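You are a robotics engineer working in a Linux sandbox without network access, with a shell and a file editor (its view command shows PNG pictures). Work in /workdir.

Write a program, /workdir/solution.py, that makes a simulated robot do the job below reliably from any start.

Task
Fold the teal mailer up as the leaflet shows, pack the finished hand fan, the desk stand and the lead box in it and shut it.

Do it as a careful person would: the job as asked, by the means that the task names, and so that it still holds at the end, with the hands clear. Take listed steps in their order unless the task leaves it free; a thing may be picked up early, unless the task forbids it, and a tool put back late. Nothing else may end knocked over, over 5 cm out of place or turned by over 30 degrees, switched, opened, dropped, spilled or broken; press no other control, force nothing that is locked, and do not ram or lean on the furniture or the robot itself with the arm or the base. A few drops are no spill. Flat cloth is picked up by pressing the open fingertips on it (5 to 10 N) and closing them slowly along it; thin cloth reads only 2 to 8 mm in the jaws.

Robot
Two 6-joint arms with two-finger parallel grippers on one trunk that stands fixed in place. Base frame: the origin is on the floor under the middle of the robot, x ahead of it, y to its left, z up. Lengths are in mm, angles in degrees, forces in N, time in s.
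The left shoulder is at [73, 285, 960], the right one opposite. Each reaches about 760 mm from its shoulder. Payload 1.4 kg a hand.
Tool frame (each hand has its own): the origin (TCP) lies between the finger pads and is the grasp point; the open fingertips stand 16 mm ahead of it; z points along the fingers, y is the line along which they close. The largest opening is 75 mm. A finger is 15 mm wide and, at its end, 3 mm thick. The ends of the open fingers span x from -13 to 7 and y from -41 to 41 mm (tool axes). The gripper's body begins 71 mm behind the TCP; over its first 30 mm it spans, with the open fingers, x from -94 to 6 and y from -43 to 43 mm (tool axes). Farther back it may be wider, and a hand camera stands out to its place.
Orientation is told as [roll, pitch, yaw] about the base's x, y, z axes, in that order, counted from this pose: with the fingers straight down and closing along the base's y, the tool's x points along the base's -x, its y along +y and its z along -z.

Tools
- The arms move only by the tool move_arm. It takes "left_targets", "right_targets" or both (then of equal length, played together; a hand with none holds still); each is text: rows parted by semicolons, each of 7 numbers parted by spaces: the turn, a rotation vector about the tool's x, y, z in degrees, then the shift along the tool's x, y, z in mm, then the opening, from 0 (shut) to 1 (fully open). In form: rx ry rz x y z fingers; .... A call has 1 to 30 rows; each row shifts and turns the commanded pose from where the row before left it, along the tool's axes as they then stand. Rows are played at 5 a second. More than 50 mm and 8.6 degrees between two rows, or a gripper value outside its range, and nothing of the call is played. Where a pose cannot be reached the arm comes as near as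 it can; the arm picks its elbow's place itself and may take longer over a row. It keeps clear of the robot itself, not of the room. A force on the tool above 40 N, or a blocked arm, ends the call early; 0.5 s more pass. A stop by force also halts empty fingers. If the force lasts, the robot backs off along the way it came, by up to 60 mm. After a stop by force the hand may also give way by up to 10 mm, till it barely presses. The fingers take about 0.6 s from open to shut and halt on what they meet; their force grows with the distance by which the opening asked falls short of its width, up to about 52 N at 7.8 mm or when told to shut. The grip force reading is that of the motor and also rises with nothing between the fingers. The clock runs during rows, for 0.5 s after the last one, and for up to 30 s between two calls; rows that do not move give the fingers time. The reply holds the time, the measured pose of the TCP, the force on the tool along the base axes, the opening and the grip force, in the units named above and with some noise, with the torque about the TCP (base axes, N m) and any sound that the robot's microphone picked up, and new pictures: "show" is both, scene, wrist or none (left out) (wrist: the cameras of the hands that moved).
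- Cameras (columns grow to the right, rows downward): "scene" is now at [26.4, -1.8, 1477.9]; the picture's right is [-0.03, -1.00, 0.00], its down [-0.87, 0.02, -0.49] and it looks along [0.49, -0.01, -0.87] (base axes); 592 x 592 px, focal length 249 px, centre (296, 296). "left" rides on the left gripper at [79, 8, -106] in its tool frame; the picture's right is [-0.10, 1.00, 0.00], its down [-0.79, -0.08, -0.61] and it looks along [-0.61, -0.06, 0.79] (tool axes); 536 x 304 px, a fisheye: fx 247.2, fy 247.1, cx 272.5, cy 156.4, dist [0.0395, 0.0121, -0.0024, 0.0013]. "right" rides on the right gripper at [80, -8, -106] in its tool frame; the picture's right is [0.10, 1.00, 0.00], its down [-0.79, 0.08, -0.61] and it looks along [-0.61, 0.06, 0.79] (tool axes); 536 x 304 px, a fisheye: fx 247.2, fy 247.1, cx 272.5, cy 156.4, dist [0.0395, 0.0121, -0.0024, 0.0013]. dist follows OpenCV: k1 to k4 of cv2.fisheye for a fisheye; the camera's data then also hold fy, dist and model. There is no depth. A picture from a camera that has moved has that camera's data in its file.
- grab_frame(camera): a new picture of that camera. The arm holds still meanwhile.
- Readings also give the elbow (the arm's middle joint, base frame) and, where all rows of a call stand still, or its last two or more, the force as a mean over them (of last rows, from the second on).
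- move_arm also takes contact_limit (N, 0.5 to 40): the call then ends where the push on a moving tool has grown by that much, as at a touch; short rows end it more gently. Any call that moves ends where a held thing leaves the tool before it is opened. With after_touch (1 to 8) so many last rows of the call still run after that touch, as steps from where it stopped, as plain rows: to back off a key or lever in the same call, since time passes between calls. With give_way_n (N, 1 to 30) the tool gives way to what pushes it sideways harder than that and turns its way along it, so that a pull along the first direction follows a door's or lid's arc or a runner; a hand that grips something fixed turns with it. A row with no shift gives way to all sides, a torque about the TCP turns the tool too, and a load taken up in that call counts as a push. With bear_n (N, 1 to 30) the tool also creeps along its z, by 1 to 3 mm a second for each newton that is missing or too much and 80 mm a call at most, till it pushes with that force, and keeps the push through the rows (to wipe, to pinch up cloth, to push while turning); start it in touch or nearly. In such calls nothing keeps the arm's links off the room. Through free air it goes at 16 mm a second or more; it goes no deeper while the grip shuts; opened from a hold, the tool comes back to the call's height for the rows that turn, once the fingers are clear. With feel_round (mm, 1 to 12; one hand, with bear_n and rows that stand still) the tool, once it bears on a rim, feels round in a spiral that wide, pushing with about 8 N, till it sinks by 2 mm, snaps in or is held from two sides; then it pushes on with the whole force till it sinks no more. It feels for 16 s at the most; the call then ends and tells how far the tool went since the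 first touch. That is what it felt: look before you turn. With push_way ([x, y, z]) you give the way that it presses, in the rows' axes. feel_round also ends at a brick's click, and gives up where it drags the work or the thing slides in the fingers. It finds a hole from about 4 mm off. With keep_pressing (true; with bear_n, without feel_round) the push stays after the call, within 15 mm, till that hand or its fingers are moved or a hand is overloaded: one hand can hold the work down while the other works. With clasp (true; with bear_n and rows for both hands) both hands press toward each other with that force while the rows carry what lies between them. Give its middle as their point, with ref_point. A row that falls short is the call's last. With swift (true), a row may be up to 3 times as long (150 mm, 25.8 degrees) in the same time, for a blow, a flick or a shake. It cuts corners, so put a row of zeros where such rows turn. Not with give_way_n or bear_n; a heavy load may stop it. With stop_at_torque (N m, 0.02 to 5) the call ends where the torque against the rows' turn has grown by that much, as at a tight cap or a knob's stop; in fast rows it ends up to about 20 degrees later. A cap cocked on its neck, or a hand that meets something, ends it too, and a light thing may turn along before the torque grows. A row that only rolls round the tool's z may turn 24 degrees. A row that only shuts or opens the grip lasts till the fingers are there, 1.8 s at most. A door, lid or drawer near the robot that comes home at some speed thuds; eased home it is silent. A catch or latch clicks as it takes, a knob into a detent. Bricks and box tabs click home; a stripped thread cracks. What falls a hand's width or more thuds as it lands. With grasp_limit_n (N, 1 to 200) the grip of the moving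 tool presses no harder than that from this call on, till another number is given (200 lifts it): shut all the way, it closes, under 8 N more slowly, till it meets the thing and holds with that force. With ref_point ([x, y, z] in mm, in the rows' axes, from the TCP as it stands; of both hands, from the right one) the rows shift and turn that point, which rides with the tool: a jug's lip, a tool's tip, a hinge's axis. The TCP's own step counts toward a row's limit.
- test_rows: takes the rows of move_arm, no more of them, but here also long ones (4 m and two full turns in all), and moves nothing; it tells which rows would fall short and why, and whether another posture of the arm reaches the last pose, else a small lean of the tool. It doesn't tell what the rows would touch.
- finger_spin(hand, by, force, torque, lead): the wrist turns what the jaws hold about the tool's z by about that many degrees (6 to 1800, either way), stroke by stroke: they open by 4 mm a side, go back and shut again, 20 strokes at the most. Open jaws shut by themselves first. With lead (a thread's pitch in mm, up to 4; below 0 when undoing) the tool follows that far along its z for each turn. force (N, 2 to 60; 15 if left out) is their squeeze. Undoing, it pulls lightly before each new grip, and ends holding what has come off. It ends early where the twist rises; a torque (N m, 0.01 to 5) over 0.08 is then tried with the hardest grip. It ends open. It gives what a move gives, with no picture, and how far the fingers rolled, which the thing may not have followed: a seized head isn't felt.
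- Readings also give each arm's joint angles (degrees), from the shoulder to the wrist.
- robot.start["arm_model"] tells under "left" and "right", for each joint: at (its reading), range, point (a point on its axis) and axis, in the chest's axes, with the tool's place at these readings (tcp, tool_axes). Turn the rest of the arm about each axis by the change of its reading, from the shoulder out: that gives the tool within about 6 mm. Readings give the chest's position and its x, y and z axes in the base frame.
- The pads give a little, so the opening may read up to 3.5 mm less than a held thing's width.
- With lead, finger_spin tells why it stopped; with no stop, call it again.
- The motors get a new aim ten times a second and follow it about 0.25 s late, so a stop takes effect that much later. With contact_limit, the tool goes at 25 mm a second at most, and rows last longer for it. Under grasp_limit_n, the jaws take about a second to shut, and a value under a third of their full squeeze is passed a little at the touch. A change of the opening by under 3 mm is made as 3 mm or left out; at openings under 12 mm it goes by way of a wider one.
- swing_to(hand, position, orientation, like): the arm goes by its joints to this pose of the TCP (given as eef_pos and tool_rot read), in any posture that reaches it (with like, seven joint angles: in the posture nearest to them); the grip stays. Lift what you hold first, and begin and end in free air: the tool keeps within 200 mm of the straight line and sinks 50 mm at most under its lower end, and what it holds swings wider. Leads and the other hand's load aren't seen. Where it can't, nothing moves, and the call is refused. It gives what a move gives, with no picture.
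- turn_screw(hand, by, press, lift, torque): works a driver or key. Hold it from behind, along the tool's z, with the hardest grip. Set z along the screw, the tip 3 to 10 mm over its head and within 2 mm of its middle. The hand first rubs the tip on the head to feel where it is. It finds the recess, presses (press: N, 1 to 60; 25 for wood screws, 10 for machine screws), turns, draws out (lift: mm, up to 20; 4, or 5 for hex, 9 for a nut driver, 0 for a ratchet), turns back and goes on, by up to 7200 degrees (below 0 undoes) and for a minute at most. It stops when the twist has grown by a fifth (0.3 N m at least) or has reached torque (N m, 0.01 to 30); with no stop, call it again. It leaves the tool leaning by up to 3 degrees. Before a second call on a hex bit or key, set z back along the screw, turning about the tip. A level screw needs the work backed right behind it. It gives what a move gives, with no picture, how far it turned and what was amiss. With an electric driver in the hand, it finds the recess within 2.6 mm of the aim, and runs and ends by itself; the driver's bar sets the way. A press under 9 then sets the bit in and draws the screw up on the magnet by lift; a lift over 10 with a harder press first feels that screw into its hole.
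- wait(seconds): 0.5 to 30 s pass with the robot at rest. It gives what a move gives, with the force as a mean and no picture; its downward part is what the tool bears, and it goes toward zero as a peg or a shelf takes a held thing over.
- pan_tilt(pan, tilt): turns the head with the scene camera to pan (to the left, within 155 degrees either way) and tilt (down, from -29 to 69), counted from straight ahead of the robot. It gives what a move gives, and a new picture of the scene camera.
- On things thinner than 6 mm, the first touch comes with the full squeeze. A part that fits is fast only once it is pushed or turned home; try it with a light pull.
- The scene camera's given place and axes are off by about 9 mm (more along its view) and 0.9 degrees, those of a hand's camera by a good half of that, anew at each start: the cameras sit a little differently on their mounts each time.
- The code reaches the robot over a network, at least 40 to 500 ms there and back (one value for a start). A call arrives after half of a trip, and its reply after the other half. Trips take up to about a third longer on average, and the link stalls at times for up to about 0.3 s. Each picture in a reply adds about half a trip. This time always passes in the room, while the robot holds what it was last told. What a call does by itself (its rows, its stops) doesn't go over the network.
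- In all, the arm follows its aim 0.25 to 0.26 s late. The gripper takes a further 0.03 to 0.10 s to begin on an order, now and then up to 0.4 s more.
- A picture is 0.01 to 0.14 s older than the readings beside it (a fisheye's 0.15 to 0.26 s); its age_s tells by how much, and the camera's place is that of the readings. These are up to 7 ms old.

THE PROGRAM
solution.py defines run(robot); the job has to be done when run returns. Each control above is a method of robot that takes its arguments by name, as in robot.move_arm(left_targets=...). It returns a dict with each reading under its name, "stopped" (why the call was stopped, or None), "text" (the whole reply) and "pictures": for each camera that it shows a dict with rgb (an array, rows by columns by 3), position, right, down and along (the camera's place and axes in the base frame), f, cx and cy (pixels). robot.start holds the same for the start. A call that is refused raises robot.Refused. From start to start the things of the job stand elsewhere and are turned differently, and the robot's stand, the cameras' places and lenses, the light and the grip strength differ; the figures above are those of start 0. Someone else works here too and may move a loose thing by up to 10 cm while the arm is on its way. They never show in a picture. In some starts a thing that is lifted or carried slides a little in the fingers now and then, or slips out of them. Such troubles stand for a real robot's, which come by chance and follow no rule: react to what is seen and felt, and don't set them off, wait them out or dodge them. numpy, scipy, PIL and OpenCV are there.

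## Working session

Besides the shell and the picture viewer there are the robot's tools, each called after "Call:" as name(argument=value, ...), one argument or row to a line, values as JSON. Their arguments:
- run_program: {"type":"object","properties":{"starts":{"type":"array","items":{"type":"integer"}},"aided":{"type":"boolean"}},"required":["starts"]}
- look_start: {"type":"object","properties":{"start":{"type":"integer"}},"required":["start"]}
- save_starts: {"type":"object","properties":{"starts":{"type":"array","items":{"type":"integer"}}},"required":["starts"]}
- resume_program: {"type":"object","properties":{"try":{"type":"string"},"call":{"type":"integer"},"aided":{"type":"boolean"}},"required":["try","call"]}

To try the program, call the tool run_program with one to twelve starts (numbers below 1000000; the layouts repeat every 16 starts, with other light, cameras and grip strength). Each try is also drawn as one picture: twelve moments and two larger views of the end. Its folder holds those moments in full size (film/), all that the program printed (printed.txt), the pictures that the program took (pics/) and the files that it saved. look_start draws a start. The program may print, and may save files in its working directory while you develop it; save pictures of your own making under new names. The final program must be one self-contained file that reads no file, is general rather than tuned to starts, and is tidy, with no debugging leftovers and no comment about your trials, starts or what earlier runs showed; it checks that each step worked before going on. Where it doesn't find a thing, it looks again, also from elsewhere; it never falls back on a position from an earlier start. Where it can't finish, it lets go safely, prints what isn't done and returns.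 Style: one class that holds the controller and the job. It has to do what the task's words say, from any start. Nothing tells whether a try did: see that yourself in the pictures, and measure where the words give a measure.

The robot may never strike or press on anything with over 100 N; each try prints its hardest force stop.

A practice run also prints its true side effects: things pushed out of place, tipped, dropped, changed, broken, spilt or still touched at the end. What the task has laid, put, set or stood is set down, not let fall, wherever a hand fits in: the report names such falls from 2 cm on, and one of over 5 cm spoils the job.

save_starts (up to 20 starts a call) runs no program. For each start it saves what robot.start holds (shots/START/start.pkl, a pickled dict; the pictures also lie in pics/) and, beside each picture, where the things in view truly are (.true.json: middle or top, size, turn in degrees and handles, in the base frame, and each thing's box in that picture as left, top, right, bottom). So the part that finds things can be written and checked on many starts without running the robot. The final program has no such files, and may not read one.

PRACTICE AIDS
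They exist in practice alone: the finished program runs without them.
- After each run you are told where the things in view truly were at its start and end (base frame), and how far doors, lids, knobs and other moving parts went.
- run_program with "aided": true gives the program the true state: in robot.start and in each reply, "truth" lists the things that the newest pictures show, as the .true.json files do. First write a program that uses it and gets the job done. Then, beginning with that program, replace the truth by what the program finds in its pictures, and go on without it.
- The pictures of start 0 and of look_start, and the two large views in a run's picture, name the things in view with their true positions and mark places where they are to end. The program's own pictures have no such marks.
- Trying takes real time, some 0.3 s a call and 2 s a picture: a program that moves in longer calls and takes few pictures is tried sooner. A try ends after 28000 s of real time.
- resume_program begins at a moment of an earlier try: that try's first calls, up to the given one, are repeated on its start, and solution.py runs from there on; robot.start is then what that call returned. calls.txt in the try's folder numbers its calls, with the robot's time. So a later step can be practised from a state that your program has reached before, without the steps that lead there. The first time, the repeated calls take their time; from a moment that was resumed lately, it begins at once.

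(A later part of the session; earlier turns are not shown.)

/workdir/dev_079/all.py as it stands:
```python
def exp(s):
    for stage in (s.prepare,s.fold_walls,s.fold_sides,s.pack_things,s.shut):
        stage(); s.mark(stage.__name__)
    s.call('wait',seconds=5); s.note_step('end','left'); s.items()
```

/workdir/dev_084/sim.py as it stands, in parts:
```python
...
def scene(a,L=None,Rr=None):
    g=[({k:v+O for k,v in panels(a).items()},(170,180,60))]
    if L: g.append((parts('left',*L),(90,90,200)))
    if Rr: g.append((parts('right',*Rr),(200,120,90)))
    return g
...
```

Call:
run_program(
  starts=[0,4,5,6,8,13,14,15],
  aided=true,
)

```text
start 0: the program ran to its end; ended at 834 s after 548 calls; force stops 1, the hardest at 40 N; side effects: none; picture: runs/085_start0/film.png
truly, at the start (base frame, mm): teal mailer middle [402.0, -107.0, 741.0], turned -88.0 degrees; finished hand fan middle [641.0, 224.0, 762.0], turned 95.0 degrees; teal mailer inside top [406.0, -107.0, 743.0], turned -88.0 degrees; desk stand middle [478.0, -407.0, 753.0], turned -51.0 degrees; lead box middle [575.0, -397.0, 751.0], turned 175.0 degrees; teal mailer left front ear middle [303.0, 29.0, 741.0], turned to -0.0 degrees (shut 90.0, open 0.0); teal mailer front wall middle [306.0, -109.0, 741.0], turned to 0.0 degrees (shut 90.0, open 0.0); teal mailer left outer wall middle [398.0, 39.0, 741.0], turned to 0.0 degrees (shut 90.0, open 0.0); teal mailer left wall top middle [397.0, 75.0, 741.0], turned to 0.0 degrees (shut 90.0, open 0.0); teal mailer left inner wall middle [396.0, 110.0, 741.0], turned to 0.0 degrees (shut 90.0, open 0.0); teal mailer left back ear middle [493.0, 35.0, 741.0], turned to 0.0 degrees (shut 90.0, open 0.0); folded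 orange t-shirt middle [510.0, -624.0, 769.0], turned -89.0 degrees; teal mailer right front ear middle [311.0, -248.0, 741.0], turned to -0.0 degrees (shut 90.0, open 0.0); folded orange t-shirt middle [516.0, -632.0, 749.0], turned -91.0 degrees; teal mailer back wall middle [499.0, -104.0, 741.0], turned to -0.0 degrees (shut 90.0, open 0.0); teal mailer right outer wall middle [406.0, -253.0, 741.0], turned to 0.0 degrees (shut 90.0, open 0.0)
truly, at the end (base frame, mm): black charging lead middle [429.0, 513.0, 742.0]; teal mailer right wall top middle [405.0, -130.0, 807.0], turned to 84.3 degrees (shut 90.0, open 0.0); folded orange t-shirt middle [510.0, -624.0, 769.0], turned -89.0 degrees; teal mailer right outer wall middle [405.0, -133.0, 774.0], turned to 89.6 degrees (shut 90.0, open 0.0); narrow black plug middle [551.0, 488.0, 745.0], turned -90.0 degrees; teal mailer right inner wall middle [405.0, -126.0, 775.0], turned to 95.1 degrees (shut 90.0, open 0.0); folded orange t-shirt middle [516.0, -632.0, 749.0], turned -91.0 degrees; wide black plug middle [552.0, 536.0, 745.0], turned -90.0 degrees; teal mailer left wall top middle [407.0, 91.0, 807.0], turned to 80.2 degrees (shut 90.0, open 0.0); teal mailer left outer wall middle [407.0, 94.0, 774.0], turned to 89.7 degrees (shut 90.0, open 0.0); teal mailer left inner wall middle [407.0, 87.0, 776.0], turned to 99.1 degrees (shut 90.0, open 0.0); narrow yellow plug middle [551.0, 623.0, 745.0], turned -90.0 degrees
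truly, parts that move: teal mailer left front ear turns from 90 (shut) to 0 (open) degrees: -0 at the start, -0 to 158.5 on the way, 89.6 at the end; teal mailer front wall turns from 90 (shut) to 0 (open) degrees: 0 at the start, 0 to 107.7 on the way, 89.3 at the end; teal mailer left outer wall turns from 90 (shut) to 0 (open) degrees: 0 at the start, -8.2 to 90.4 on the way, 89.7 at the end; teal mailer left wall top turns from 90 (shut) to 0 (open) degrees: 0 at the start, -2.1 to 92.8 on the way, 80.2 at the end; teal mailer left inner wall turns from 90 (shut) to 0 (open) degrees: 0 at the start, -0.2 to 114.2 on the way, 99.1 at the end; teal mailer left back ear turns from 90 (shut) to 0 (open) degrees: 0 at the start, -26.6 to 149.2 on the way, 89.6 at the end; teal mailer right front ear turns from 90 (shut) to 0 (open) degrees: -0 at the start, -0 to 172 on the way, 89.6 at the end; teal mailer back wall turns from 90 (shut) to 0 (open) degrees: -0 at the start, -0.1 to 116.3 on the way, 91.1 at the end

start 4: the program ran to its end; ended at 805 s after 552 calls; force stops 0; side effects: none; picture: runs/085_start4/film.png
truly, at the start (base frame, mm): teal mailer middle [324.0, 43.0, 741.0], turned -94.0 degrees; finished hand fan middle [546.0, 307.0, 762.0], turned 34.0 degrees; teal mailer inside top [328.0, 43.0, 743.0], turned -94.0 degrees; desk stand middle [421.0, -282.0, 753.0], turned 1.0 degrees; lead box middle [651.0, -131.0, 751.0], turned -96.0 degrees; teal mailer right wall top middle [312.0, -138.0, 741.0], turned to 0.0 degrees (shut 90.0, open 0.0); teal mailer right outer wall middle [315.0, -102.0, 741.0], turned to 0.0 degrees (shut 90.0, open 0.0); teal mailer right inner wall middle [310.0, -173.0, 741.0], turned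 to 0.0 degrees (shut 90.0, open 0.0); teal mailer right front ear middle [220.0, -89.0, 741.0], turned to -0.0 degrees (shut 90.0, open 0.0); teal mailer right back ear middle [410.0, -101.0, 741.0], turned to 0.0 degrees (shut 90.0, open 0.0); teal mailer left outer wall middle [333.0, 189.0, 741.0], turned to 0.0 degrees (shut 90.0, open 0.0); teal mailer left front ear middle [238.0, 188.0, 741.0], turned to -0.0 degrees (shut 90.0, open 0.0); teal mailer front wall middle [228.0, 50.0, 741.0], turned to 0.0 degrees (shut 90.0, open 0.0); teal mailer left wall top middle [335.0, 225.0, 741.0], turned to 0.0 degrees (shut 90.0, open 0.0); teal mailer left back ear middle [428.0, 176.0, 741.0], turned to 0.0 degrees (shut 90.0, open 0.0); teal mailer back wall middle [420.0, 37.0, 741.0], turned to -0.0 degrees (shut 90.0, open 0.0)
truly, at the end (base frame, mm): folded orange t-shirt middle [410.0, -524.0, 769.0], turned -89.0 degrees; folded orange t-shirt middle [416.0, -532.0, 749.0], turned -91.0 degrees; black charging lead middle [329.0, 613.0, 742.0]; narrow black plug middle [451.0, 588.0, 745.0], turned -90.0 degrees; wide black plug middle [452.0, 636.0, 745.0], turned -90.0 degrees; teal mailer right wall top middle [419.0, -125.0, 807.0], turned to 80.6 degrees (shut 90.0, open 0.0); teal mailer right outer wall middle [419.0, -128.0, 774.0], turned to 89.7 degrees (shut 90.0, open 0.0); teal mailer right inner wall middle [419.0, -121.0, 776.0], turned to 98.7 degrees (shut 90.0, open 0.0); teal mailer left wall top middle [415.0, 95.0, 807.0], turned to 81.5 degrees (shut 90.0, open 0.0); teal mailer left outer wall middle [415.0, 99.0, 774.0], turned to 89.6 degrees (shut 90.0, open 0.0); teal mailer left inner wall middle [415.0, 92.0, 775.0], turned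 to 97.8 degrees (shut 90.0, open 0.0); narrow yellow plug middle [451.0, 723.0, 745.0], turned -90.0 degrees; pink and blue fan jig middle [599.0, 593.0, 770.0], turned -90.0 degrees
truly, parts that move: teal mailer right wall top turns from 90 (shut) to 0 (open) degrees: 0 at the start, 0 to 93.2 on the way, 80.6 at the end; teal mailer right outer wall turns from 90 (shut) to 0 (open) degrees: 0 at the start, 0 to 90.4 on the way, 89.7 at the end; teal mailer right inner wall turns from 90 (shut) to 0 (open) degrees: 0 at the start, 0 to 113.1 on the way, 98.7 at the end; teal mailer right front ear turns from 90 (shut) to 0 (open) degrees: -0 at the start, -0 to 172 on the way, 89.6 at the end; teal mailer right back ear turns from 90 (shut) to 0 (open) degrees: 0 at the start, -42.2 to 144.3 on the way, 89.6 at the end; teal mailer left outer wall turns from 90 (shut) to 0 (open) degrees: 0 at the start, -2.8 to 90.4 on the way, 89.6 at the end; teal mailer left front ear turns from 90 (shut) to 0 (open) degrees: -0 at the start, -0 to 159 on the way, 89.6 at the end; teal mailer front wall turns from 90 (shut) to 0 (open) degrees: 0 at the start, 0 to 108.2 on the way, 89.2 at the end

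start 5: the program ran to its end; ended at 755 s after 529 calls; force stops 0; side effects: none; picture: runs/085_start5/film.png
truly, at the start (base frame, mm): teal mailer middle [382.0, 16.0, 741.0], turned -84.0 degrees; finished hand fan middle [464.0, 368.0, 762.0], turned 22.0 degrees; teal mailer inside top [386.0, 16.0, 743.0], turned -84.0 degrees; desk stand middle [654.0, -219.0, 753.0], turned -115.0 degrees; lead box middle [561.0, -212.0, 751.0], turned -129.0 degrees; teal mailer left front ear middle [272.0, 143.0, 741.0], turned to -0.0 degrees (shut 90.0, open 0.0); teal mailer front wall middle [286.0, 5.0, 741.0], turned to 0.0 degrees (shut 90.0, open 0.0); teal mailer left outer wall middle [365.0, 161.0, 741.0], turned to 0.0 degrees (shut 90.0, open 0.0); teal mailer left wall top middle [361.0, 196.0, 741.0], turned to 0.0 degrees (shut 90.0, open 0.0); teal mailer left inner wall middle [357.0, 232.0, 741.0], turned to 0.0 degrees (shut 90.0, open 0.0); folded orange t-shirt middle [460.0, -524.0, 769.0], turned -89.0 degrees; folded orange t-shirt middle [466.0, -532.0, 749.0], turned -91.0 degrees; teal mailer left back ear middle [461.0, 164.0, 741.0], turned to 0.0 degrees (shut 90.0, open 0.0); teal mailer right front ear middle [303.0, -133.0, 741.0], turned to -0.0 degrees (shut 90.0, open 0.0); teal mailer back wall middle [478.0, 27.0, 741.0], turned to -0.0 degrees (shut 90.0, open 0.0); teal mailer right outer wall middle [398.0, -129.0, 741.0], turned to 0.0 degrees (shut 90.0, open 0.0)
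truly, at the end (base frame, mm): folded orange t-shirt middle [460.0, -524.0, 769.0], turned -89.0 degrees; folded orange t-shirt middle [466.0, -532.0, 749.0], turned -91.0 degrees; black charging lead middle [379.0, 613.0, 742.0]; teal mailer right wall top middle [416.0, -131.0, 807.0], turned to 80.4 degrees (shut 90.0, open 0.0); narrow black plug middle [501.0, 588.0, 745.0], turned -90.0 degrees; teal mailer right outer wall middle [417.0, -134.0, 774.0], turned to 89.7 degrees (shut 90.0, open 0.0); teal mailer right inner wall middle [416.0, -127.0, 776.0], turned to 98.8 degrees (shut 90.0, open 0.0); wide black plug middle [502.0, 636.0, 745.0], turned -90.0 degrees; teal mailer left wall top middle [406.0, 89.0, 807.0], turned to 80.3 degrees (shut 90.0, open 0.0); teal mailer left outer wall middle [406.0, 92.0, 774.0], turned to 89.7 degrees (shut 90.0, open 0.0); teal mailer left inner wall middle [406.0, 85.0, 776.0], turned to 99.0 degrees (shut 90.0, open 0.0)
truly, parts that move: teal mailer left front ear turns from 90 (shut) to 0 (open) degrees: -0 at the start, -0 to 169.1 on the way, 89.6 at the end; teal mailer front wall turns from 90 (shut) to 0 (open) degrees: 0 at the start, 0 to 108.1 on the way, 89.2 at the end; teal mailer left outer wall turns from 90 (shut) to 0 (open) degrees: 0 at the start, -0.6 to 90.5 on the way, 89.7 at the end; teal mailer left wall top turns from 90 (shut) to 0 (open) degrees: 0 at the start, 0 to 92.8 on the way, 80.3 at the end; teal mailer left inner wall turns from 90 (shut) to 0 (open) degrees: 0 at the start, 0 to 110.1 on the way, 99 at the end; teal mailer left back ear turns from 90 (shut) to 0 (open) degrees: 0 at the start, -29.4 to 167.7 on the way, 89.6 at the end; teal mailer right front ear turns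 from 90 (shut) to 0 (open) degrees: -0 at the start, -0 to 167.4 on the way, 89.6 at the end; teal mailer back wall turns from 90 (shut) to 0 (open) degrees: -0 at the start, -0 to 92.1 on the way, 91.2 at the end

start 6: the program ran to its end; ended at 909 s after 581 calls; force stops 0; side effects: none; picture: runs/085_start6/film.png
truly, at the start (base frame, mm): teal mailer middle [269.0, -25.0, 741.0], turned -90.0 degrees; finished hand fan middle [524.0, 239.0, 762.0], turned -140.0 degrees; teal mailer inside top [273.0, -25.0, 743.0], turned -90.0 degrees; desk stand middle [234.0, -331.0, 753.0], turned -5.0 degrees; lead box middle [334.0, -342.0, 751.0], turned 40.0 degrees; teal mailer right wall top middle [269.0, -207.0, 741.0], turned to 0.0 degrees (shut 90.0, open 0.0); teal mailer right inner wall middle [268.0, -243.0, 741.0], turned to 0.0 degrees (shut 90.0, open 0.0); teal mailer right back ear middle [364.0, -165.0, 741.0], turned to 0.0 degrees (shut 90.0, open 0.0); teal mailer left outer wall middle [270.0, 121.0, 741.0], turned to 0.0 degrees (shut 90.0, open 0.0); teal mailer right outer wall middle [269.0, -171.0, 741.0], turned to 0.0 degrees (shut 90.0, open 0.0); teal mailer front wall middle [173.0, -25.0, 741.0], turned to 0.0 degrees (shut 90.0, open 0.0); teal mailer back wall middle [366.0, -26.0, 741.0], turned to -0.0 degrees (shut 90.0, open 0.0); teal mailer left wall top middle [270.0, 156.0, 741.0], turned to 0.0 degrees (shut 90.0, open 0.0); teal mailer left back ear middle [365.0, 113.0, 741.0], turned to 0.0 degrees (shut 90.0, open 0.0); teal mailer left front ear middle [175.0, 114.0, 741.0], turned to -0.0 degrees (shut 90.0, open 0.0); teal mailer right lid wing middle [461.0, -153.0, 741.0], turned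 to 0.0 degrees (shut 90.0, open 0.0)
truly, at the end (base frame, mm): black charging lead middle [279.0, 563.0, 742.0]; folded orange t-shirt middle [360.0, -574.0, 769.0], turned -89.0 degrees; folded orange t-shirt middle [366.0, -582.0, 749.0], turned -91.0 degrees; narrow black plug middle [401.0, 538.0, 745.0], turned -90.0 degrees; wide black plug middle [402.0, 586.0, 745.0], turned -90.0 degrees; teal mailer right wall top middle [413.0, -136.0, 807.0], turned to 81.2 degrees (shut 90.0, open 0.0); teal mailer right outer wall middle [413.0, -139.0, 774.0], turned to 89.6 degrees (shut 90.0, open 0.0); pink and blue fan jig middle [549.0, 543.0, 770.0], turned -90.0 degrees; teal mailer right inner wall middle [413.0, -132.0, 776.0], turned to 98.1 degrees (shut 90.0, open 0.0); teal mailer left wall top middle [417.0, 84.0, 807.0], turned to 82.5 degrees (shut 90.0, open 0.0); teal mailer left outer wall middle [417.0, 88.0, 774.0], turned to 89.6 degrees (shut 90.0, open 0.0); teal mailer left inner wall middle [417.0, 81.0, 775.0], turned to 96.8 degrees (shut 90.0, open 0.0)
truly, parts that move: teal mailer right wall top turns from 90 (shut) to 0 (open) degrees: 0 at the start, 0 to 92.5 on the way, 81.2 at the end; teal mailer right inner wall turns from 90 (shut) to 0 (open) degrees: 0 at the start, 0 to 111.7 on the way, 98.1 at the end; teal mailer right back ear turns from 90 (shut) to 0 (open) degrees: 0 at the start, -45.3 to 165.4 on the way, 89.6 at the end; teal mailer left outer wall turns from 90 (shut) to 0 (open) degrees: 0 at the start, -0.1 to 90.4 on the way, 89.6 at the end; teal mailer right outer wall turns from 90 (shut) to 0 (open) degrees: 0 at the start, -0.1 to 90.5 on the way, 89.6 at the end; teal mailer front wall turns from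 90 (shut) to 0 (open) degrees: 0 at the start, 0 to 108.1 on the way, 89.2 at the end; teal mailer back wall turns from 90 (shut) to 0 (open) degrees: -0 at the start, -0.1 to 92.1 on the way, 91.2 at the end; teal mailer left wall top turns from 90 (shut) to 0 (open) degrees: 0 at the start, 0 to 93.8 on the way, 82.5 at the end

start 8: the program ran to its end; ended at 781 s after 543 calls; force stops 0; side effects: none; picture: runs/085_start8/film.png
truly, at the start (base frame, mm): teal mailer middle [316.0, 75.0, 741.0], turned -104.0 degrees; finished hand fan middle [578.0, 304.0, 762.0], turned -161.0 degrees; teal mailer inside top [320.0, 74.0, 743.0], turned -104.0 degrees; desk stand middle [557.0, -233.0, 753.0], turned 45.0 degrees; lead box middle [379.0, -192.0, 751.0], turned 150.0 degrees; teal mailer right wall top middle [273.0, -101.0, 741.0], turned to 0.0 degrees (shut 90.0, open 0.0); teal mailer right inner wall middle [265.0, -136.0, 741.0], turned to 0.0 degrees (shut 90.0, open 0.0); teal mailer right outer wall middle [281.0, -66.0, 741.0], turned to 0.0 degrees (shut 90.0, open 0.0); teal mailer right back ear middle [376.0, -82.0, 741.0], turned to 0.0 degrees (shut 90.0, open 0.0); teal mailer front wall middle [222.0, 98.0, 741.0], turned to 0.0 degrees (shut 90.0, open 0.0); teal mailer left outer wall middle [350.0, 217.0, 741.0], turned to 0.0 degrees (shut 90.0, open 0.0); teal mailer right front ear middle [191.0, -37.0, 741.0], turned to -0.0 degrees (shut 90.0, open 0.0); teal mailer left front ear middle [256.0, 233.0, 741.0], turned to -0.0 degrees (shut 90.0, open 0.0); teal mailer left wall top middle [359.0, 252.0, 741.0], turned to 0.0 degrees (shut 90.0, open 0.0); teal mailer right lid wing middle [473.0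, -93.0, 741.0], turned to 0.0 degrees (shut 90.0, open 0.0); teal mailer back wall middle [410.0, 53.0, 741.0], turned to -0.0 degrees (shut 90.0, open 0.0)
truly, at the end (base frame, mm): folded orange t-shirt middle [410.0, -474.0, 769.0], turned -89.0 degrees; folded orange t-shirt middle [416.0, -482.0, 749.0], turned -91.0 degrees; black charging lead middle [329.0, 663.0, 742.0]; narrow black plug middle [451.0, 638.0, 745.0], turned -90.0 degrees; teal mailer right wall top middle [419.0, -130.0, 807.0], turned to 81.0 degrees (shut 90.0, open 0.0); teal mailer right outer wall middle [419.0, -133.0, 774.0], turned to 89.6 degrees (shut 90.0, open 0.0); teal mailer right inner wall middle [419.0, -126.0, 776.0], turned to 98.3 degrees (shut 90.0, open 0.0); wide black plug middle [452.0, 686.0, 745.0], turned -90.0 degrees; teal mailer left wall top middle [403.0, 90.0, 807.0], turned to 79.8 degrees (shut 90.0, open 0.0); teal mailer left outer wall middle [403.0, 93.0, 774.0], turned to 89.7 degrees (shut 90.0, open 0.0); teal mailer left inner wall middle [403.0, 86.0, 776.0], turned to 99.5 degrees (shut 90.0, open 0.0)
truly, parts that move: teal mailer right wall top turns from 90 (shut) to 0 (open) degrees: 0 at the start, 0 to 93.2 on the way, 81 at the end; teal mailer right inner wall turns from 90 (shut) to 0 (open) degrees: 0 at the start, 0 to 113.4 on the way, 98.3 at the end; teal mailer right outer wall turns from 90 (shut) to 0 (open) degrees: 0 at the start, 0 to 90.5 on the way, 89.6 at the end; teal mailer right back ear turns from 90 (shut) to 0 (open) degrees: 0 at the start, -35.7 to 145.4 on the way, 89.6 at the end; teal mailer front wall turns from 90 (shut) to 0 (open) degrees: 0 at the start, 0 to 108.2 on the way, 89.2 at the end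; teal mailer left outer wall turns from 90 (shut) to 0 (open) degrees: 0 at the start, -1.4 to 90.5 on the way, 89.7 at the end; teal mailer right front ear turns from 90 (shut) to 0 (open) degrees: -0 at the start, -0 to 167.2 on the way, 89.6 at the end; teal mailer left front ear turns from 90 (shut) to 0 (open) degrees: -0 at the start, -0 to 159.6 on the way, 89.6 at the end

start 13: the program ran to its end; ended at 856 s after 531 calls; force stops 1, the hardest at 40 N; side effects: none; picture: runs/085_start13/film.png
truly, at the start (base frame, mm): teal mailer middle [353.0, 143.0, 741.0], turned -79.0 degrees; finished hand fan middle [528.0, 488.0, 762.0], turned 8.0 degrees; teal mailer inside top [357.0, 144.0, 743.0], turned -79.0 degrees; desk stand middle [396.0, -185.0, 753.0], turned -11.0 degrees; lead box middle [501.0, -160.0, 751.0], turned 47.0 degrees; teal mailer right front ear middle [285.0, -11.0, 741.0], turned to -0.0 degrees (shut 90.0, open 0.0); teal mailer right outer wall middle [380.0, 0.0, 741.0], turned to 0.0 degrees (shut 90.0, open 0.0); teal mailer right wall top middle [387.0, -35.0, 741.0], turned to 0.0 degrees (shut 90.0, open 0.0); teal mailer right inner wall middle [394.0, -70.0, 741.0], turned to 0.0 degrees (shut 90.0, open 0.0); teal mailer front wall middle [258.0, 125.0, 741.0], turned to 0.0 degrees (shut 90.0, open 0.0); teal mailer left outer wall middle [325.0, 287.0, 741.0], turned to 0.0 degrees (shut 90.0, open 0.0); teal mailer left wall top middle [319.0, 322.0, 741.0], turned to 0.0 degrees (shut 90.0, open 0.0); teal mailer left front ear middle [233.0, 262.0, 741.0], turned to -0.0 degrees (shut 90.0, open 0.0); teal mailer left inner wall middle [312.0, 357.0, 741.0], turned to 0.0 degrees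 (shut 90.0, open 0.0); teal mailer left back ear middle [420.0, 297.0, 741.0], turned to 0.0 degrees (shut 90.0, open 0.0); teal mailer right back ear middle [472.0, 25.0, 741.0], turned to 0.0 degrees (shut 90.0, open 0.0)
truly, at the end (base frame, mm): folded orange t-shirt middle [406.0, -432.0, 769.0], turned -91.0 degrees; folded orange t-shirt middle [415.0, -435.0, 749.0], turned -92.0 degrees; black charging lead middle [329.0, 713.0, 742.0]; teal mailer right wall top middle [416.0, -136.0, 807.0], turned to 82.5 degrees (shut 90.0, open 0.0); teal mailer right outer wall middle [416.0, -140.0, 774.0], turned to 89.6 degrees (shut 90.0, open 0.0); teal mailer right inner wall middle [416.0, -132.0, 775.0], turned to 96.8 degrees (shut 90.0, open 0.0); teal mailer left wall top middle [401.0, 84.0, 807.0], turned to 80.1 degrees (shut 90.0, open 0.0); teal mailer left outer wall middle [401.0, 87.0, 774.0], turned to 89.7 degrees (shut 90.0, open 0.0); teal mailer left inner wall middle [402.0, 80.0, 776.0], turned to 99.2 degrees (shut 90.0, open 0.0)
truly, parts that move: teal mailer right front ear turns from 90 (shut) to 0 (open) degrees: -0 at the start, -0 to 164.3 on the way, 89.6 at the end; teal mailer right outer wall turns from 90 (shut) to 0 (open) degrees: 0 at the start, 0 to 90.4 on the way, 89.6 at the end; teal mailer right wall top turns from 90 (shut) to 0 (open) degrees: 0 at the start, 0 to 92.1 on the way, 82.5 at the end; teal mailer right inner wall turns from 90 (shut) to 0 (open) degrees: 0 at the start, 0 to 110.1 on the way, 96.8 at the end; teal mailer front wall turns from 90 (shut) to 0 (open) degrees: 0 at the start, 0 to 108 on the way, 89.4 at the end; teal mailer left outer wall turns from 90 (shut) to 0 (open) degrees: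 0 at the start, -0.1 to 90.4 on the way, 89.7 at the end; teal mailer left wall top turns from 90 (shut) to 0 (open) degrees: 0 at the start, 0 to 92.3 on the way, 80.1 at the end; teal mailer left front ear turns from 90 (shut) to 0 (open) degrees: -0 at the start, -0 to 167.6 on the way, 89.6 at the end

start 14: the program ran to its end; ended at 816 s after 541 calls; force stops 0; side effects: none; picture: runs/085_start14/film.png
truly, at the start (base frame, mm): teal mailer middle [298.0, -44.0, 741.0], turned -62.0 degrees; finished hand fan middle [479.0, 287.0, 762.0], turned 12.0 degrees; teal mailer inside top [301.0, -42.0, 743.0], turned -62.0 degrees; desk stand middle [414.0, -341.0, 753.0], turned 155.0 degrees; lead box middle [528.0, -286.0, 751.0], turned 22.0 degrees; teal mailer left outer wall middle [230.0, 85.0, 741.0], turned to 0.0 degrees (shut 90.0, open 0.0); teal mailer left back ear middle [317.0, 123.0, 741.0], turned to 0.0 degrees (shut 90.0, open 0.0); teal mailer left wall top middle [213.0, 117.0, 741.0], turned to 0.0 degrees (shut 90.0, open 0.0); teal mailer back wall middle [383.0, 1.0, 741.0], turned to -0.0 degrees (shut 90.0, open 0.0); teal mailer left front ear middle [149.0, 35.0, 741.0], turned to -0.0 degrees (shut 90.0, open 0.0); teal mailer left inner wall middle [197.0, 148.0, 741.0], turned to 0.0 degrees (shut 90.0, open 0.0); teal mailer front wall middle [212.0, -89.0, 741.0], turned to 0.0 degrees (shut 90.0, open 0.0); teal mailer left lid wing middle [409.0, 157.0, 741.0], turned to 0.0 degrees (shut 90.0, open 0.0); teal mailer lid middle [467.0, 45.0, 741.0], turned to -0.0 degrees (shut 90.0, open 0.0); folded orange t-shirt middle [360.0, -574.0, 769.0], turned -89.0 degrees; folded orange t-shirt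 middle [366.0, -582.0, 749.0], turned -91.0 degrees
truly, at the end (base frame, mm): black charging lead middle [279.0, 563.0, 742.0]; folded orange t-shirt middle [360.0, -574.0, 769.0], turned -89.0 degrees; folded orange t-shirt middle [366.0, -582.0, 749.0], turned -91.0 degrees; narrow black plug middle [401.0, 538.0, 745.0], turned -90.0 degrees; wide black plug middle [402.0, 586.0, 745.0], turned -90.0 degrees; teal mailer right wall top middle [407.0, -135.0, 807.0], turned to 79.9 degrees (shut 90.0, open 0.0); teal mailer right outer wall middle [407.0, -139.0, 774.0], turned to 89.7 degrees (shut 90.0, open 0.0); teal mailer right inner wall middle [407.0, -132.0, 776.0], turned to 99.4 degrees (shut 90.0, open 0.0); pink and blue fan jig middle [549.0, 543.0, 770.0], turned -90.0 degrees; teal mailer left wall top middle [407.0, 85.0, 807.0], turned to 80.7 degrees (shut 90.0, open 0.0); teal mailer left outer wall middle [407.0, 88.0, 774.0], turned to 89.6 degrees (shut 90.0, open 0.0); teal mailer left inner wall middle [407.0, 81.0, 776.0], turned to 98.6 degrees (shut 90.0, open 0.0)
truly, parts that move: teal mailer left outer wall turns from 90 (shut) to 0 (open) degrees: 0 at the start, 0 to 90.5 on the way, 89.6 at the end; teal mailer left back ear turns from 90 (shut) to 0 (open) degrees: 0 at the start, -31.3 to 145.5 on the way, 89.6 at the end; teal mailer left wall top turns from 90 (shut) to 0 (open) degrees: 0 at the start, 0 to 92.4 on the way, 80.7 at the end; teal mailer back wall turns from 90 (shut) to 0 (open) degrees: -0 at the start, -0.1 to 92.1 on the way, 91.2 at the end; teal mailer left front ear turns from 90 (shut) to 0 (open) degrees: -0 at the start, -0.2 to 163.1 on the way, 89.6 at the end; teal mailer left inner wall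 turns from 90 (shut) to 0 (open) degrees: 0 at the start, 0 to 111.8 on the way, 98.6 at the end; teal mailer front wall turns from 90 (shut) to 0 (open) degrees: 0 at the start, 0 to 108.2 on the way, 89.2 at the end; teal mailer left lid wing turns from 90 (shut) to 0 (open) degrees: 0 at the start, -14 to 117.3 on the way, 89.1 at the end

start 15: the program ran to its end; ended at 908 s after 568 calls; force stops 1, the hardest at 40 N; side effects: none; picture: runs/085_start15/film.png
truly, at the start (base frame, mm): teal mailer middle [362.0, -72.0, 741.0], turned -90.0 degrees; finished hand fan middle [521.0, 265.0, 762.0], turned -39.0 degrees; teal mailer inside top [366.0, -72.0, 743.0], turned -90.0 degrees; desk stand middle [258.0, -361.0, 753.0], turned -4.0 degrees; lead box middle [552.0, -306.0, 751.0], turned 95.0 degrees; teal mailer left front ear middle [267.0, 67.0, 741.0], turned to -0.0 degrees (shut 90.0, open 0.0); teal mailer left outer wall middle [362.0, 74.0, 741.0], turned to 0.0 degrees (shut 90.0, open 0.0); teal mailer front wall middle [266.0, -72.0, 741.0], turned to 0.0 degrees (shut 90.0, open 0.0); teal mailer left wall top middle [363.0, 110.0, 741.0], turned to 0.0 degrees (shut 90.0, open 0.0); teal mailer right outer wall middle [361.0, -218.0, 741.0], turned to 0.0 degrees (shut 90.0, open 0.0); teal mailer right wall top middle [361.0, -254.0, 741.0], turned to 0.0 degrees (shut 90.0, open 0.0); teal mailer right front ear middle [266.0, -211.0, 741.0], turned to -0.0 degrees (shut 90.0, open 0.0); teal mailer left inner wall middle [363.0, 145.0, 741.0], turned to 0.0 degrees (shut 90.0, open 0.0); teal mailer right inner wall middle [361.0, -289.0, 741.0], turned to 0.0 degrees (shut 90.0, open 0.0); teal mailer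 right back ear middle [457.0, -211.0, 741.0], turned to 0.0 degrees (shut 90.0, open 0.0); teal mailer left back ear middle [458.0, 66.0, 741.0], turned to 0.0 degrees (shut 90.0, open 0.0)
truly, at the end (base frame, mm): black charging lead middle [329.0, 563.0, 742.0]; folded orange t-shirt middle [410.0, -574.0, 769.0], turned -89.0 degrees; folded orange t-shirt middle [416.0, -582.0, 749.0], turned -91.0 degrees; narrow black plug middle [451.0, 538.0, 745.0], turned -90.0 degrees; wide black plug middle [452.0, 586.0, 745.0], turned -90.0 degrees; teal mailer right wall top middle [408.0, -136.0, 807.0], turned to 81.0 degrees (shut 90.0, open 0.0); teal mailer right outer wall middle [408.0, -140.0, 774.0], turned to 89.6 degrees (shut 90.0, open 0.0); teal mailer right inner wall middle [408.0, -132.0, 776.0], turned to 98.3 degrees (shut 90.0, open 0.0); narrow yellow plug middle [451.0, 673.0, 745.0], turned -90.0 degrees; teal mailer left wall top middle [410.0, 84.0, 807.0], turned to 86.3 degrees (shut 90.0, open 0.0); teal mailer left outer wall middle [410.0, 87.0, 774.0], turned to 89.6 degrees (shut 90.0, open 0.0); teal mailer left inner wall middle [410.0, 80.0, 775.0], turned to 93.0 degrees (shut 90.0, open 0.0); pink and blue fan jig middle [599.0, 543.0, 770.0], turned -90.0 degrees
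truly, parts that move: teal mailer left front ear turns from 90 (shut) to 0 (open) degrees: -0 at the start, -0 to 167.5 on the way, 89.6 at the end; teal mailer left outer wall turns from 90 (shut) to 0 (open) degrees: 0 at the start, 0 to 90.5 on the way, 89.6 at the end; teal mailer front wall turns from 90 (shut) to 0 (open) degrees: 0 at the start, 0 to 108.7 on the way, 89.2 at the end; teal mailer left wall top turns from 90 (shut) to 0 (open) degrees: 0 at the start, 0 to 92.6 on the way, 86.3 at the end; teal mailer right outer wall turns from 90 (shut) to 0 (open) degrees: 0 at the start, -0.1 to 90.6 on the way, 89.6 at the end; teal mailer right wall top turns from 90 (shut) to 0 (open) degrees: 0 at the start, 0 to 93 on the way, 81 at the end; teal mailer right front ear turns from 90 (shut) to 0 (open) degrees: -0 at the start, -0 to 169.6 on the way, 89.6 at the end; teal mailer left inner wall turns from 90 (shut) to 0 (open) degrees: 0 at the start, 0 to 111.3 on the way, 93 at the end
```

```bash
cd /workdir; cat > dev/res.sh <<'E'
#!/bin/bash
# res.sh NNN : outcome of each start
for d in /workdir/runs/$1_start*; do echo "== ${d##*/}"; grep -E "BAD|EXC|Stopped|mailer is" $d/log.txt | cut -c1-110; grep -E "\] end:" $d/log.txt | sed -E 's/.*\| box/box/; s/ (low|row|liw|riw|lwt|rwt|lfe|rfe|lbe|rbe)=[-0-9]+//g' | cut -c1-150; done
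E
chmod +x dev/res.sh; dev/res.sh 085; cat dev/all.py; python3 - <<'E'
import cv2,glob,numpy as np
ims=[]
for s in (0,4,5,6,8,13,14,15):
    f=sorted(glob.glob(f'/workdir/runs/085_start{s}/pics/*scene.png'))[-1]
    ims.append(cv2.resize(cv2.imread(f)[190:370,200:420],None,fx=1.5,fy=1.5,interpolation=cv2.INTER_CUBIC))
cv2.imwrite('/workdir/view/a.png',np.vstack([np.hstack(ims[:4]),np.hstack(ims[4:])]))
E
```

```text
== 085_start0
The mailer is folded, packed and shut.
box 406 -20 741 -1 0 rwing=89  tabl=105.9,0.7 tabr=105.9,0.2
== 085_start13
The mailer is folded, packed and shut.
box 409 -26 741 4 0 rwing=89  tabl=105.9,0.7 tabr=105.8,0.4
== 085_start14
The mailer is folded, packed and shut.
box 407 -25 741 0 0 rwing=89  tabl=105.9,0.6 tabr=105.9,0.7
== 085_start15
The mailer is folded, packed and shut.
box 409 -26 741 0 0 rwing=89  tabl=105.8,-0.0 tabr=105.9,0.6
== 085_start4
The mailer is folded, packed and shut.
box 417 -15 741 1 0 rwing=89  tabl=105.8,0.5 tabr=105.9,0.6
== 085_start5
The mailer is folded, packed and shut.
box 411 -21 741 3 0 rwing=89  tabl=105.9,0.7 tabr=105.8,0.7
== 085_start6
The mailer is folded, packed and shut.
box 415 -26 741 -1 0 rwing=89  tabl=105.8,0.4 tabr=105.9,0.6
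== 085_start8
The mailer is folded, packed and shut.
box 411 -20 741 4 0 rwing=89  tabl=105.9,0.7 tabr=105.9,0.6
def exp(s):
    if globals().get('STATE') and s.reading['t']>1:
        s.clicks=0; s.locate(left_wing=8,right_wing=8,lid=10,flap=10); s.shut_lid()
    else: s.do_job()
    s.call('wait',seconds=3); s.note_step('end','left'); s.items()
```

View /workdir/view/a.png

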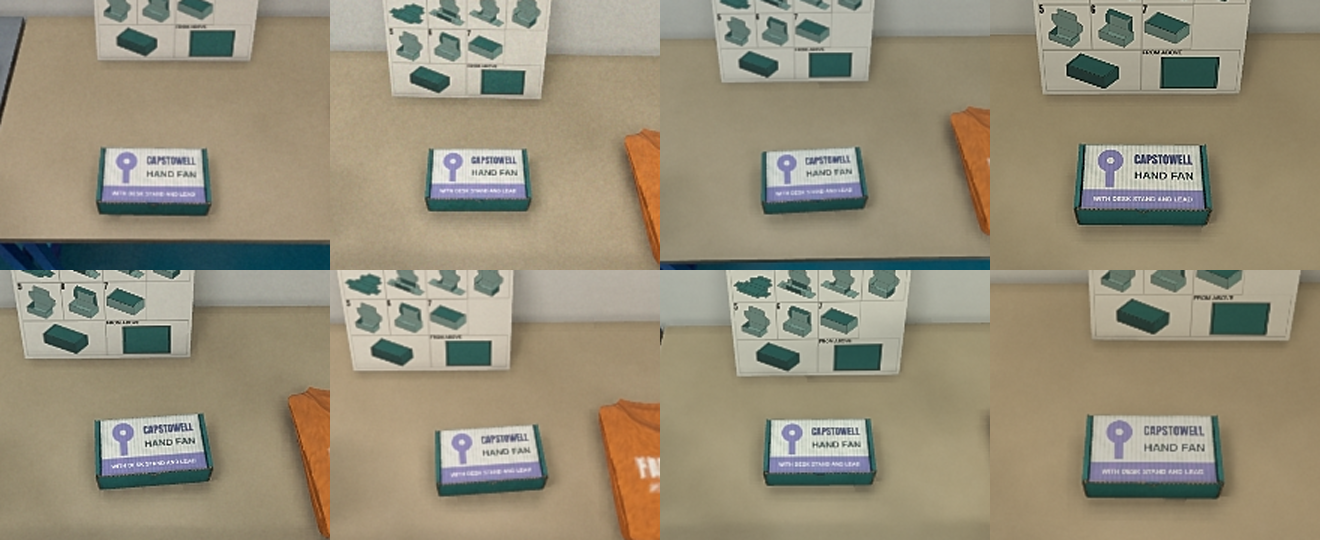

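```bash
cd /workdir; cp -r dev dev_085; for s in 0 4 5 6 8 13 14 15; do f=runs/085_start$s/log.txt; echo "== $s: aside $(grep -c '^aside' $f) pried $(grep -c '] pried' $f) again $(grep -c 'wing again' $f) relaxed $(grep -c 'relaxed' $f) topped $(grep -c topped $f) flap $(grep -c '] flap:' $f) A $(grep -c '] A:' $f) shut $(grep -c '] shut:' $f)"; grep -E "locate.*left_wing" $f | sed -E 's/.*q //' | tr '\n' '|'; echo; grep -E "^  #" $f | grep -vE "heard: click|as much as was asked" | cut -c1-130; grep -B1 -A1 topped $f | cut -c1-100; done
```

```text
== 0: aside 3 pried 1 again 3 relaxed 2 topped 2 flap 1 A 1 shut 6
0.92 0.04 back=13+3 lid=7-4 left_wing=30+3|0.93 0.04 back=36-3 lid=7-4 left_wing=17+6|0.93 0.04 back=30+3 lid=7-4 left_wing=17+9|0.69 0.04 back=73+2 left_wing=3+0|0.76 0.04 back=72+1 lid=7+0 left_wing=3-1|0.62 0.05 left_wing=-2+2 right_wing=-0-1 lid=0+4|0.6 0.05 left_wing=62+5 right_wing=61+5 lid=-0+5|0.62 0.05 left_wing=86+3 right_wing=85+3 lid=30+3 flap=65+2|
  # 132 stopped in row 2 (left hand):  at 40 N ; 
  # 266 the left forearm leant on something, up to 4 N
  # 269 stopped in row 7 (left hand): the held thing left the tool; 
[130 194s] left: l [211.  163.5  22.7] e=[ 5.  -5.1  1. ] r=3.8 F=[-2.8  0.7 -0.3] o=75.0 | box 393 
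  # 132 stopped in row 2 (left hand):  at 40 N ; 
[137 207s] scooped: l [202.3 142.   31.5] e=[-3.7 11.3 -0.7] r=2.8 F=[-6.9  5.2  0.9] o=30.2 | box 3
--
[268 408s] astride: l [-28.9 108.   51.1] e=[-6.   3.5 -4.5] r=1.8 F=[ 0.8 -3.4  2.2] o=70.9 | box 3
  # 269 stopped in row 7 (left hand): the held thing left the tool; 
[272 413s] closing: l [-22.5 106.9  26. ] e=[ 1.8 -1.5  0.6] r=0.8 F=[0.4 0.  0.5] o=15.9 | box 377 
== 4: aside 3 pried 1 again 3 relaxed 2 topped 2 flap 1 A 1 shut 6
0.63 0.06 left_wing=-0+2 right_wing=-1-0 lid=1+3|0.62 0.05 left_wing=59+4 right_wing=64+5 lid=0+4|0.64 0.05 left_wing=86+0 right_wing=86+2 lid=32+2 flap=66+1|
  # 293 stopped in row 7 (right hand): the held thing left the tool; 
  # 294 stopped in row 1 (right hand): the held thing left the tool; 
  # 514 left hand out of reach, row 7 (row 7: the arm would meet the other arm; short by 7.0 mm and 1.0 degrees)
  # 515 left hand out of reach, row 1 (row 1: the arm would meet the other arm; short by 16.0 mm and 2.0 degrees)
  # 516 left hand out of reach, row 1 (row 1: the arm would meet the other arm; short by 22.0 mm and 3.0 degrees)
  # 518 left hand out of reach, row 1 (row 1: the arm would meet the other arm; short by 7.0 mm and 1.0 degrees)
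[292 428s] astride: r [ -33.4 -112.6   50.5] e=[-10.5  -8.1  -5.1] r=2.6 F=[0.8 2.8 2.3] o=70.8 | bo
  # 293 stopped in row 7 (right hand): the held thing left the tool; 
  # 294 stopped in row 1 (right hand): the held thing left the tool; 
[297 433s] closing: r [ -24.8 -107.5   24.1] e=[2.2 1.5 0.6] r=0.9 F=[-0.9  0.6  2.2] o=14.8 | box 3
== 5: aside 2 pried 1 again 3 relaxed 2 topped 1 flap 1 A 1 shut 5
0.62 0.05 left_wing=0+2 right_wing=2+0 lid=1+3|0.62 0.05 left_wing=59+5 right_wing=64+6 lid=0+4|0.62 0.05 left_wing=85+1 right_wing=85+3 lid=29+4 flap=66+0|
  # 174 right hand out of reach, row 3 (row 3: the arm would meet the robot's body; short by 8.0 mm and 1.0 degrees)
  # 257 stopped in row 7 (right hand): the held thing left the tool; 
[256 370s] astride: r [ -30.9 -111.5   51.8] e=[-8.  -7.  -3.8] r=2.4 F=[-0.4  3.8  1.8] o=71.0 | bo
  # 257 stopped in row 7 (right hand): the held thing left the tool; 
[260 375s] closing: r [ -24.3 -109.    23.4] e=[2.  1.5 0.6] r=0.9 F=[ 0.1 -0.6 -0.7] o=15.8 | box 3
== 6: aside 3 pried 1 again 3 relaxed 2 topped 0 flap 1 A 1 shut 7
0.91 0.03 back=18-1 lid=7-1 left_wing=30+2|0.91 0.03 back=35-4 lid=7-4 left_wing=14+4|0.88 0.03 back=28-0 lid=7-3 left_wing=14+5|0.71 0.03 back=77-1 left_wing=6+3|0.75 0.03 back=75-0 lid=0+3 left_wing=6+1|0.67 0.04 left_wing=2+3 right_wing=0+2 lid=1+4|0.66 0.04 left_wing=59+5 right_wing=64+4 lid=0+5|0.67 0.04 left_wing=86-0 right_wing=86+2 lid=32-0 flap=65+3|
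== 8: aside 2 pried 1 again 3 relaxed 2 topped 1 flap 1 A 1 shut 5
0.65 0.05 left_wing=-1+2 right_wing=-3+2 lid=2+3|0.64 0.04 left_wing=59+5 right_wing=64+5 lid=1+5|0.65 0.04 left_wing=86+0 right_wing=86+2 lid=30+4 flap=66+0|
  # 280 stopped in row 7 (right hand): the held thing left the tool; 
[279 402s] astride: r [ -29.5 -111.2   50.1] e=[-6.5 -6.7 -5.5] r=2.0 F=[1.1 3.4 1.4] o=70.8 | box 3
  # 280 stopped in row 7 (right hand): the held thing left the tool; 
[283 406s] closing: r [ -23.2 -106.7   25.2] e=[1.9 1.6 0.6] r=0.8 F=[ 1.1 -0.3 -0.7] o=15.0 | box 3
== 13: aside 2 pried 1 again 3 relaxed 2 topped 2 flap 1 A 1 shut 5
0.62 0.06 left_wing=0+3 right_wing=2+0 lid=1+3|0.61 0.06 left_wing=59+6 right_wing=65+4 lid=1+4|0.62 0.05 left_wing=85+1 right_wing=85+2 lid=29+4 flap=66+2|
  # 135 stopped in row 2 (right hand):  at 40 N ; 
  # 273 stopped in row 7 (right hand): the held thing left the tool; 
[133 206s] left: r [ 211.3 -162.7   23.7] e=[5.3 5.9 2. ] r=7.4 F=[ 3.6  2.3 -0.4] o=74.6 | box 374 
  # 135 stopped in row 2 (right hand):  at 40 N ; 
[140 220s] scooped: r [ 208.3 -147.2   31.5] e=[  2.3 -16.5  -0.7] r=7.4 F=[-7.2 -6.1  0. ] o=29.7 |
--
[272 434s] astride: r [ -26.7 -105.7   58.4] e=[-3.7 -1.2  2.8] r=0.6 F=[0.4 3.9 4.6] o=70.8 | box 3
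  # 273 stopped in row 7 (right hand): the held thing left the tool; 
[276 440s] closing: r [ -22.7 -108.1   24.8] e=[1.9 1.5 0.7] r=0.8 F=[-1.2 -0.4 -0.6] o=16.5 | box 3
== 14: aside 2 pried 1 again 3 relaxed 2 topped 1 flap 1 A 1 shut 5
0.91 0.03 back=18-0 lid=4-1 left_wing=32-0|0.9 0.03 back=37-5 lid=4-1 left_wing=14+3|0.87 0.03 back=30-1 lid=4-2 left_wing=14+3|0.69 0.03 back=74+0 left_wing=3+2|0.75 0.04 back=74+1 lid=3+2 left_wing=3-1|0.63 0.05 left_wing=-1+2 right_wing=-1-2 lid=0+4|0.62 0.04 left_wing=61+3 right_wing=63+5 lid=0+6|0.63 0.05 left_wing=85+3 right_wing=85+3 lid=29+4 flap=67-0|
  # 339 stopped in row 7 (right hand): the held thing left the tool; 
[338 502s] astride: r [ -28.5 -103.4   58.2] e=[-5.5  1.1  2.6] r=1.3 F=[-2.5  2.4  8.8] o=71.0 | bo
  # 339 stopped in row 7 (right hand): the held thing left the tool; 
[342 506s] closing: r [ -24.9 -105.8   29.9] e=[2.2 1.4 0.5] r=0.9 F=[ 0.6 -0.9  0.5] o=15.4 | box 3
== 15: aside 2 pried 1 again 3 relaxed 3 topped 4 flap 1 A 1 shut 6
0.9 0.03 back=17-0 lid=20-14 left_wing=31+1|0.89 0.03 back=34-1 lid=7-3 left_wing=15+2|0.89 0.03 back=32+0 lid=7-3 left_wing=15+2|0.72 0.03 back=76-1 left_wing=5+3|0.8 0.03 back=73-0 lid=1+2 left_wing=5+1|0.64 0.05 left_wing=0+2 right_wing=-1+2 lid=1+3|0.63 0.04 left_wing=61+5 right_wing=63+4 lid=1+4|0.63 0.04 left_wing=85+1 right_wing=86+3 lid=30+4 flap=67-2|
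  # 271 stopped in row 7 (left hand): the held thing left the tool; 
  # 336 stopped in row 7 (right hand): the held thing left the tool; 
  # 394 stopped in row 4 (right hand): the held thing left the tool; 
  # 395 stopped in row 4 (right hand):  at 40 N ; 
[270 434s] astride: l [-29.1 107.8  57. ] e=[-6.1  3.3  1.4] r=1.6 F=[ 0.7 -2.3  5.2] o=71.0 | box 3
  # 271 stopped in row 7 (left hand): the held thing left the tool; 
[274 439s] closing: l [-24.4 106.3  25.2] e=[ 1.8 -1.5  0.6] r=0.8 F=[ 0.5 -1.   0. ] o=15.5 | box 3
--
[335 520s] astride: r [ -32.8 -109.5   48.4] e=[-9.8 -5.  -7.2] r=2.6 F=[-0.6  1.7  3.3] o=71.0 | bo
  # 336 stopped in row 7 (right hand): the held thing left the tool; 
[339 525s] closing: r [ -25.  -106.6   25.7] e=[2.3 1.4 0.5] r=0.9 F=[-0.4 -0.2  0.9] o=15.2 | box 3
--
[393 608s] shut: r [ 169.9 -262.1    4. ] e=[ 0.7 -0.4 -3. ] r=0.4 F=[ 4.1 -0.1 -0.5] o=38.9 | box 3
  # 394 stopped in row 4 (right hand): the held thing left the tool; 
  # 395 stopped in row 4 (right hand):  at 40 N ; 
  spot[399] lead box scene [ 552.1 -307.9   96.3] d= [ 3.6 -3.6] 0.3 q 0.81 0.05
```

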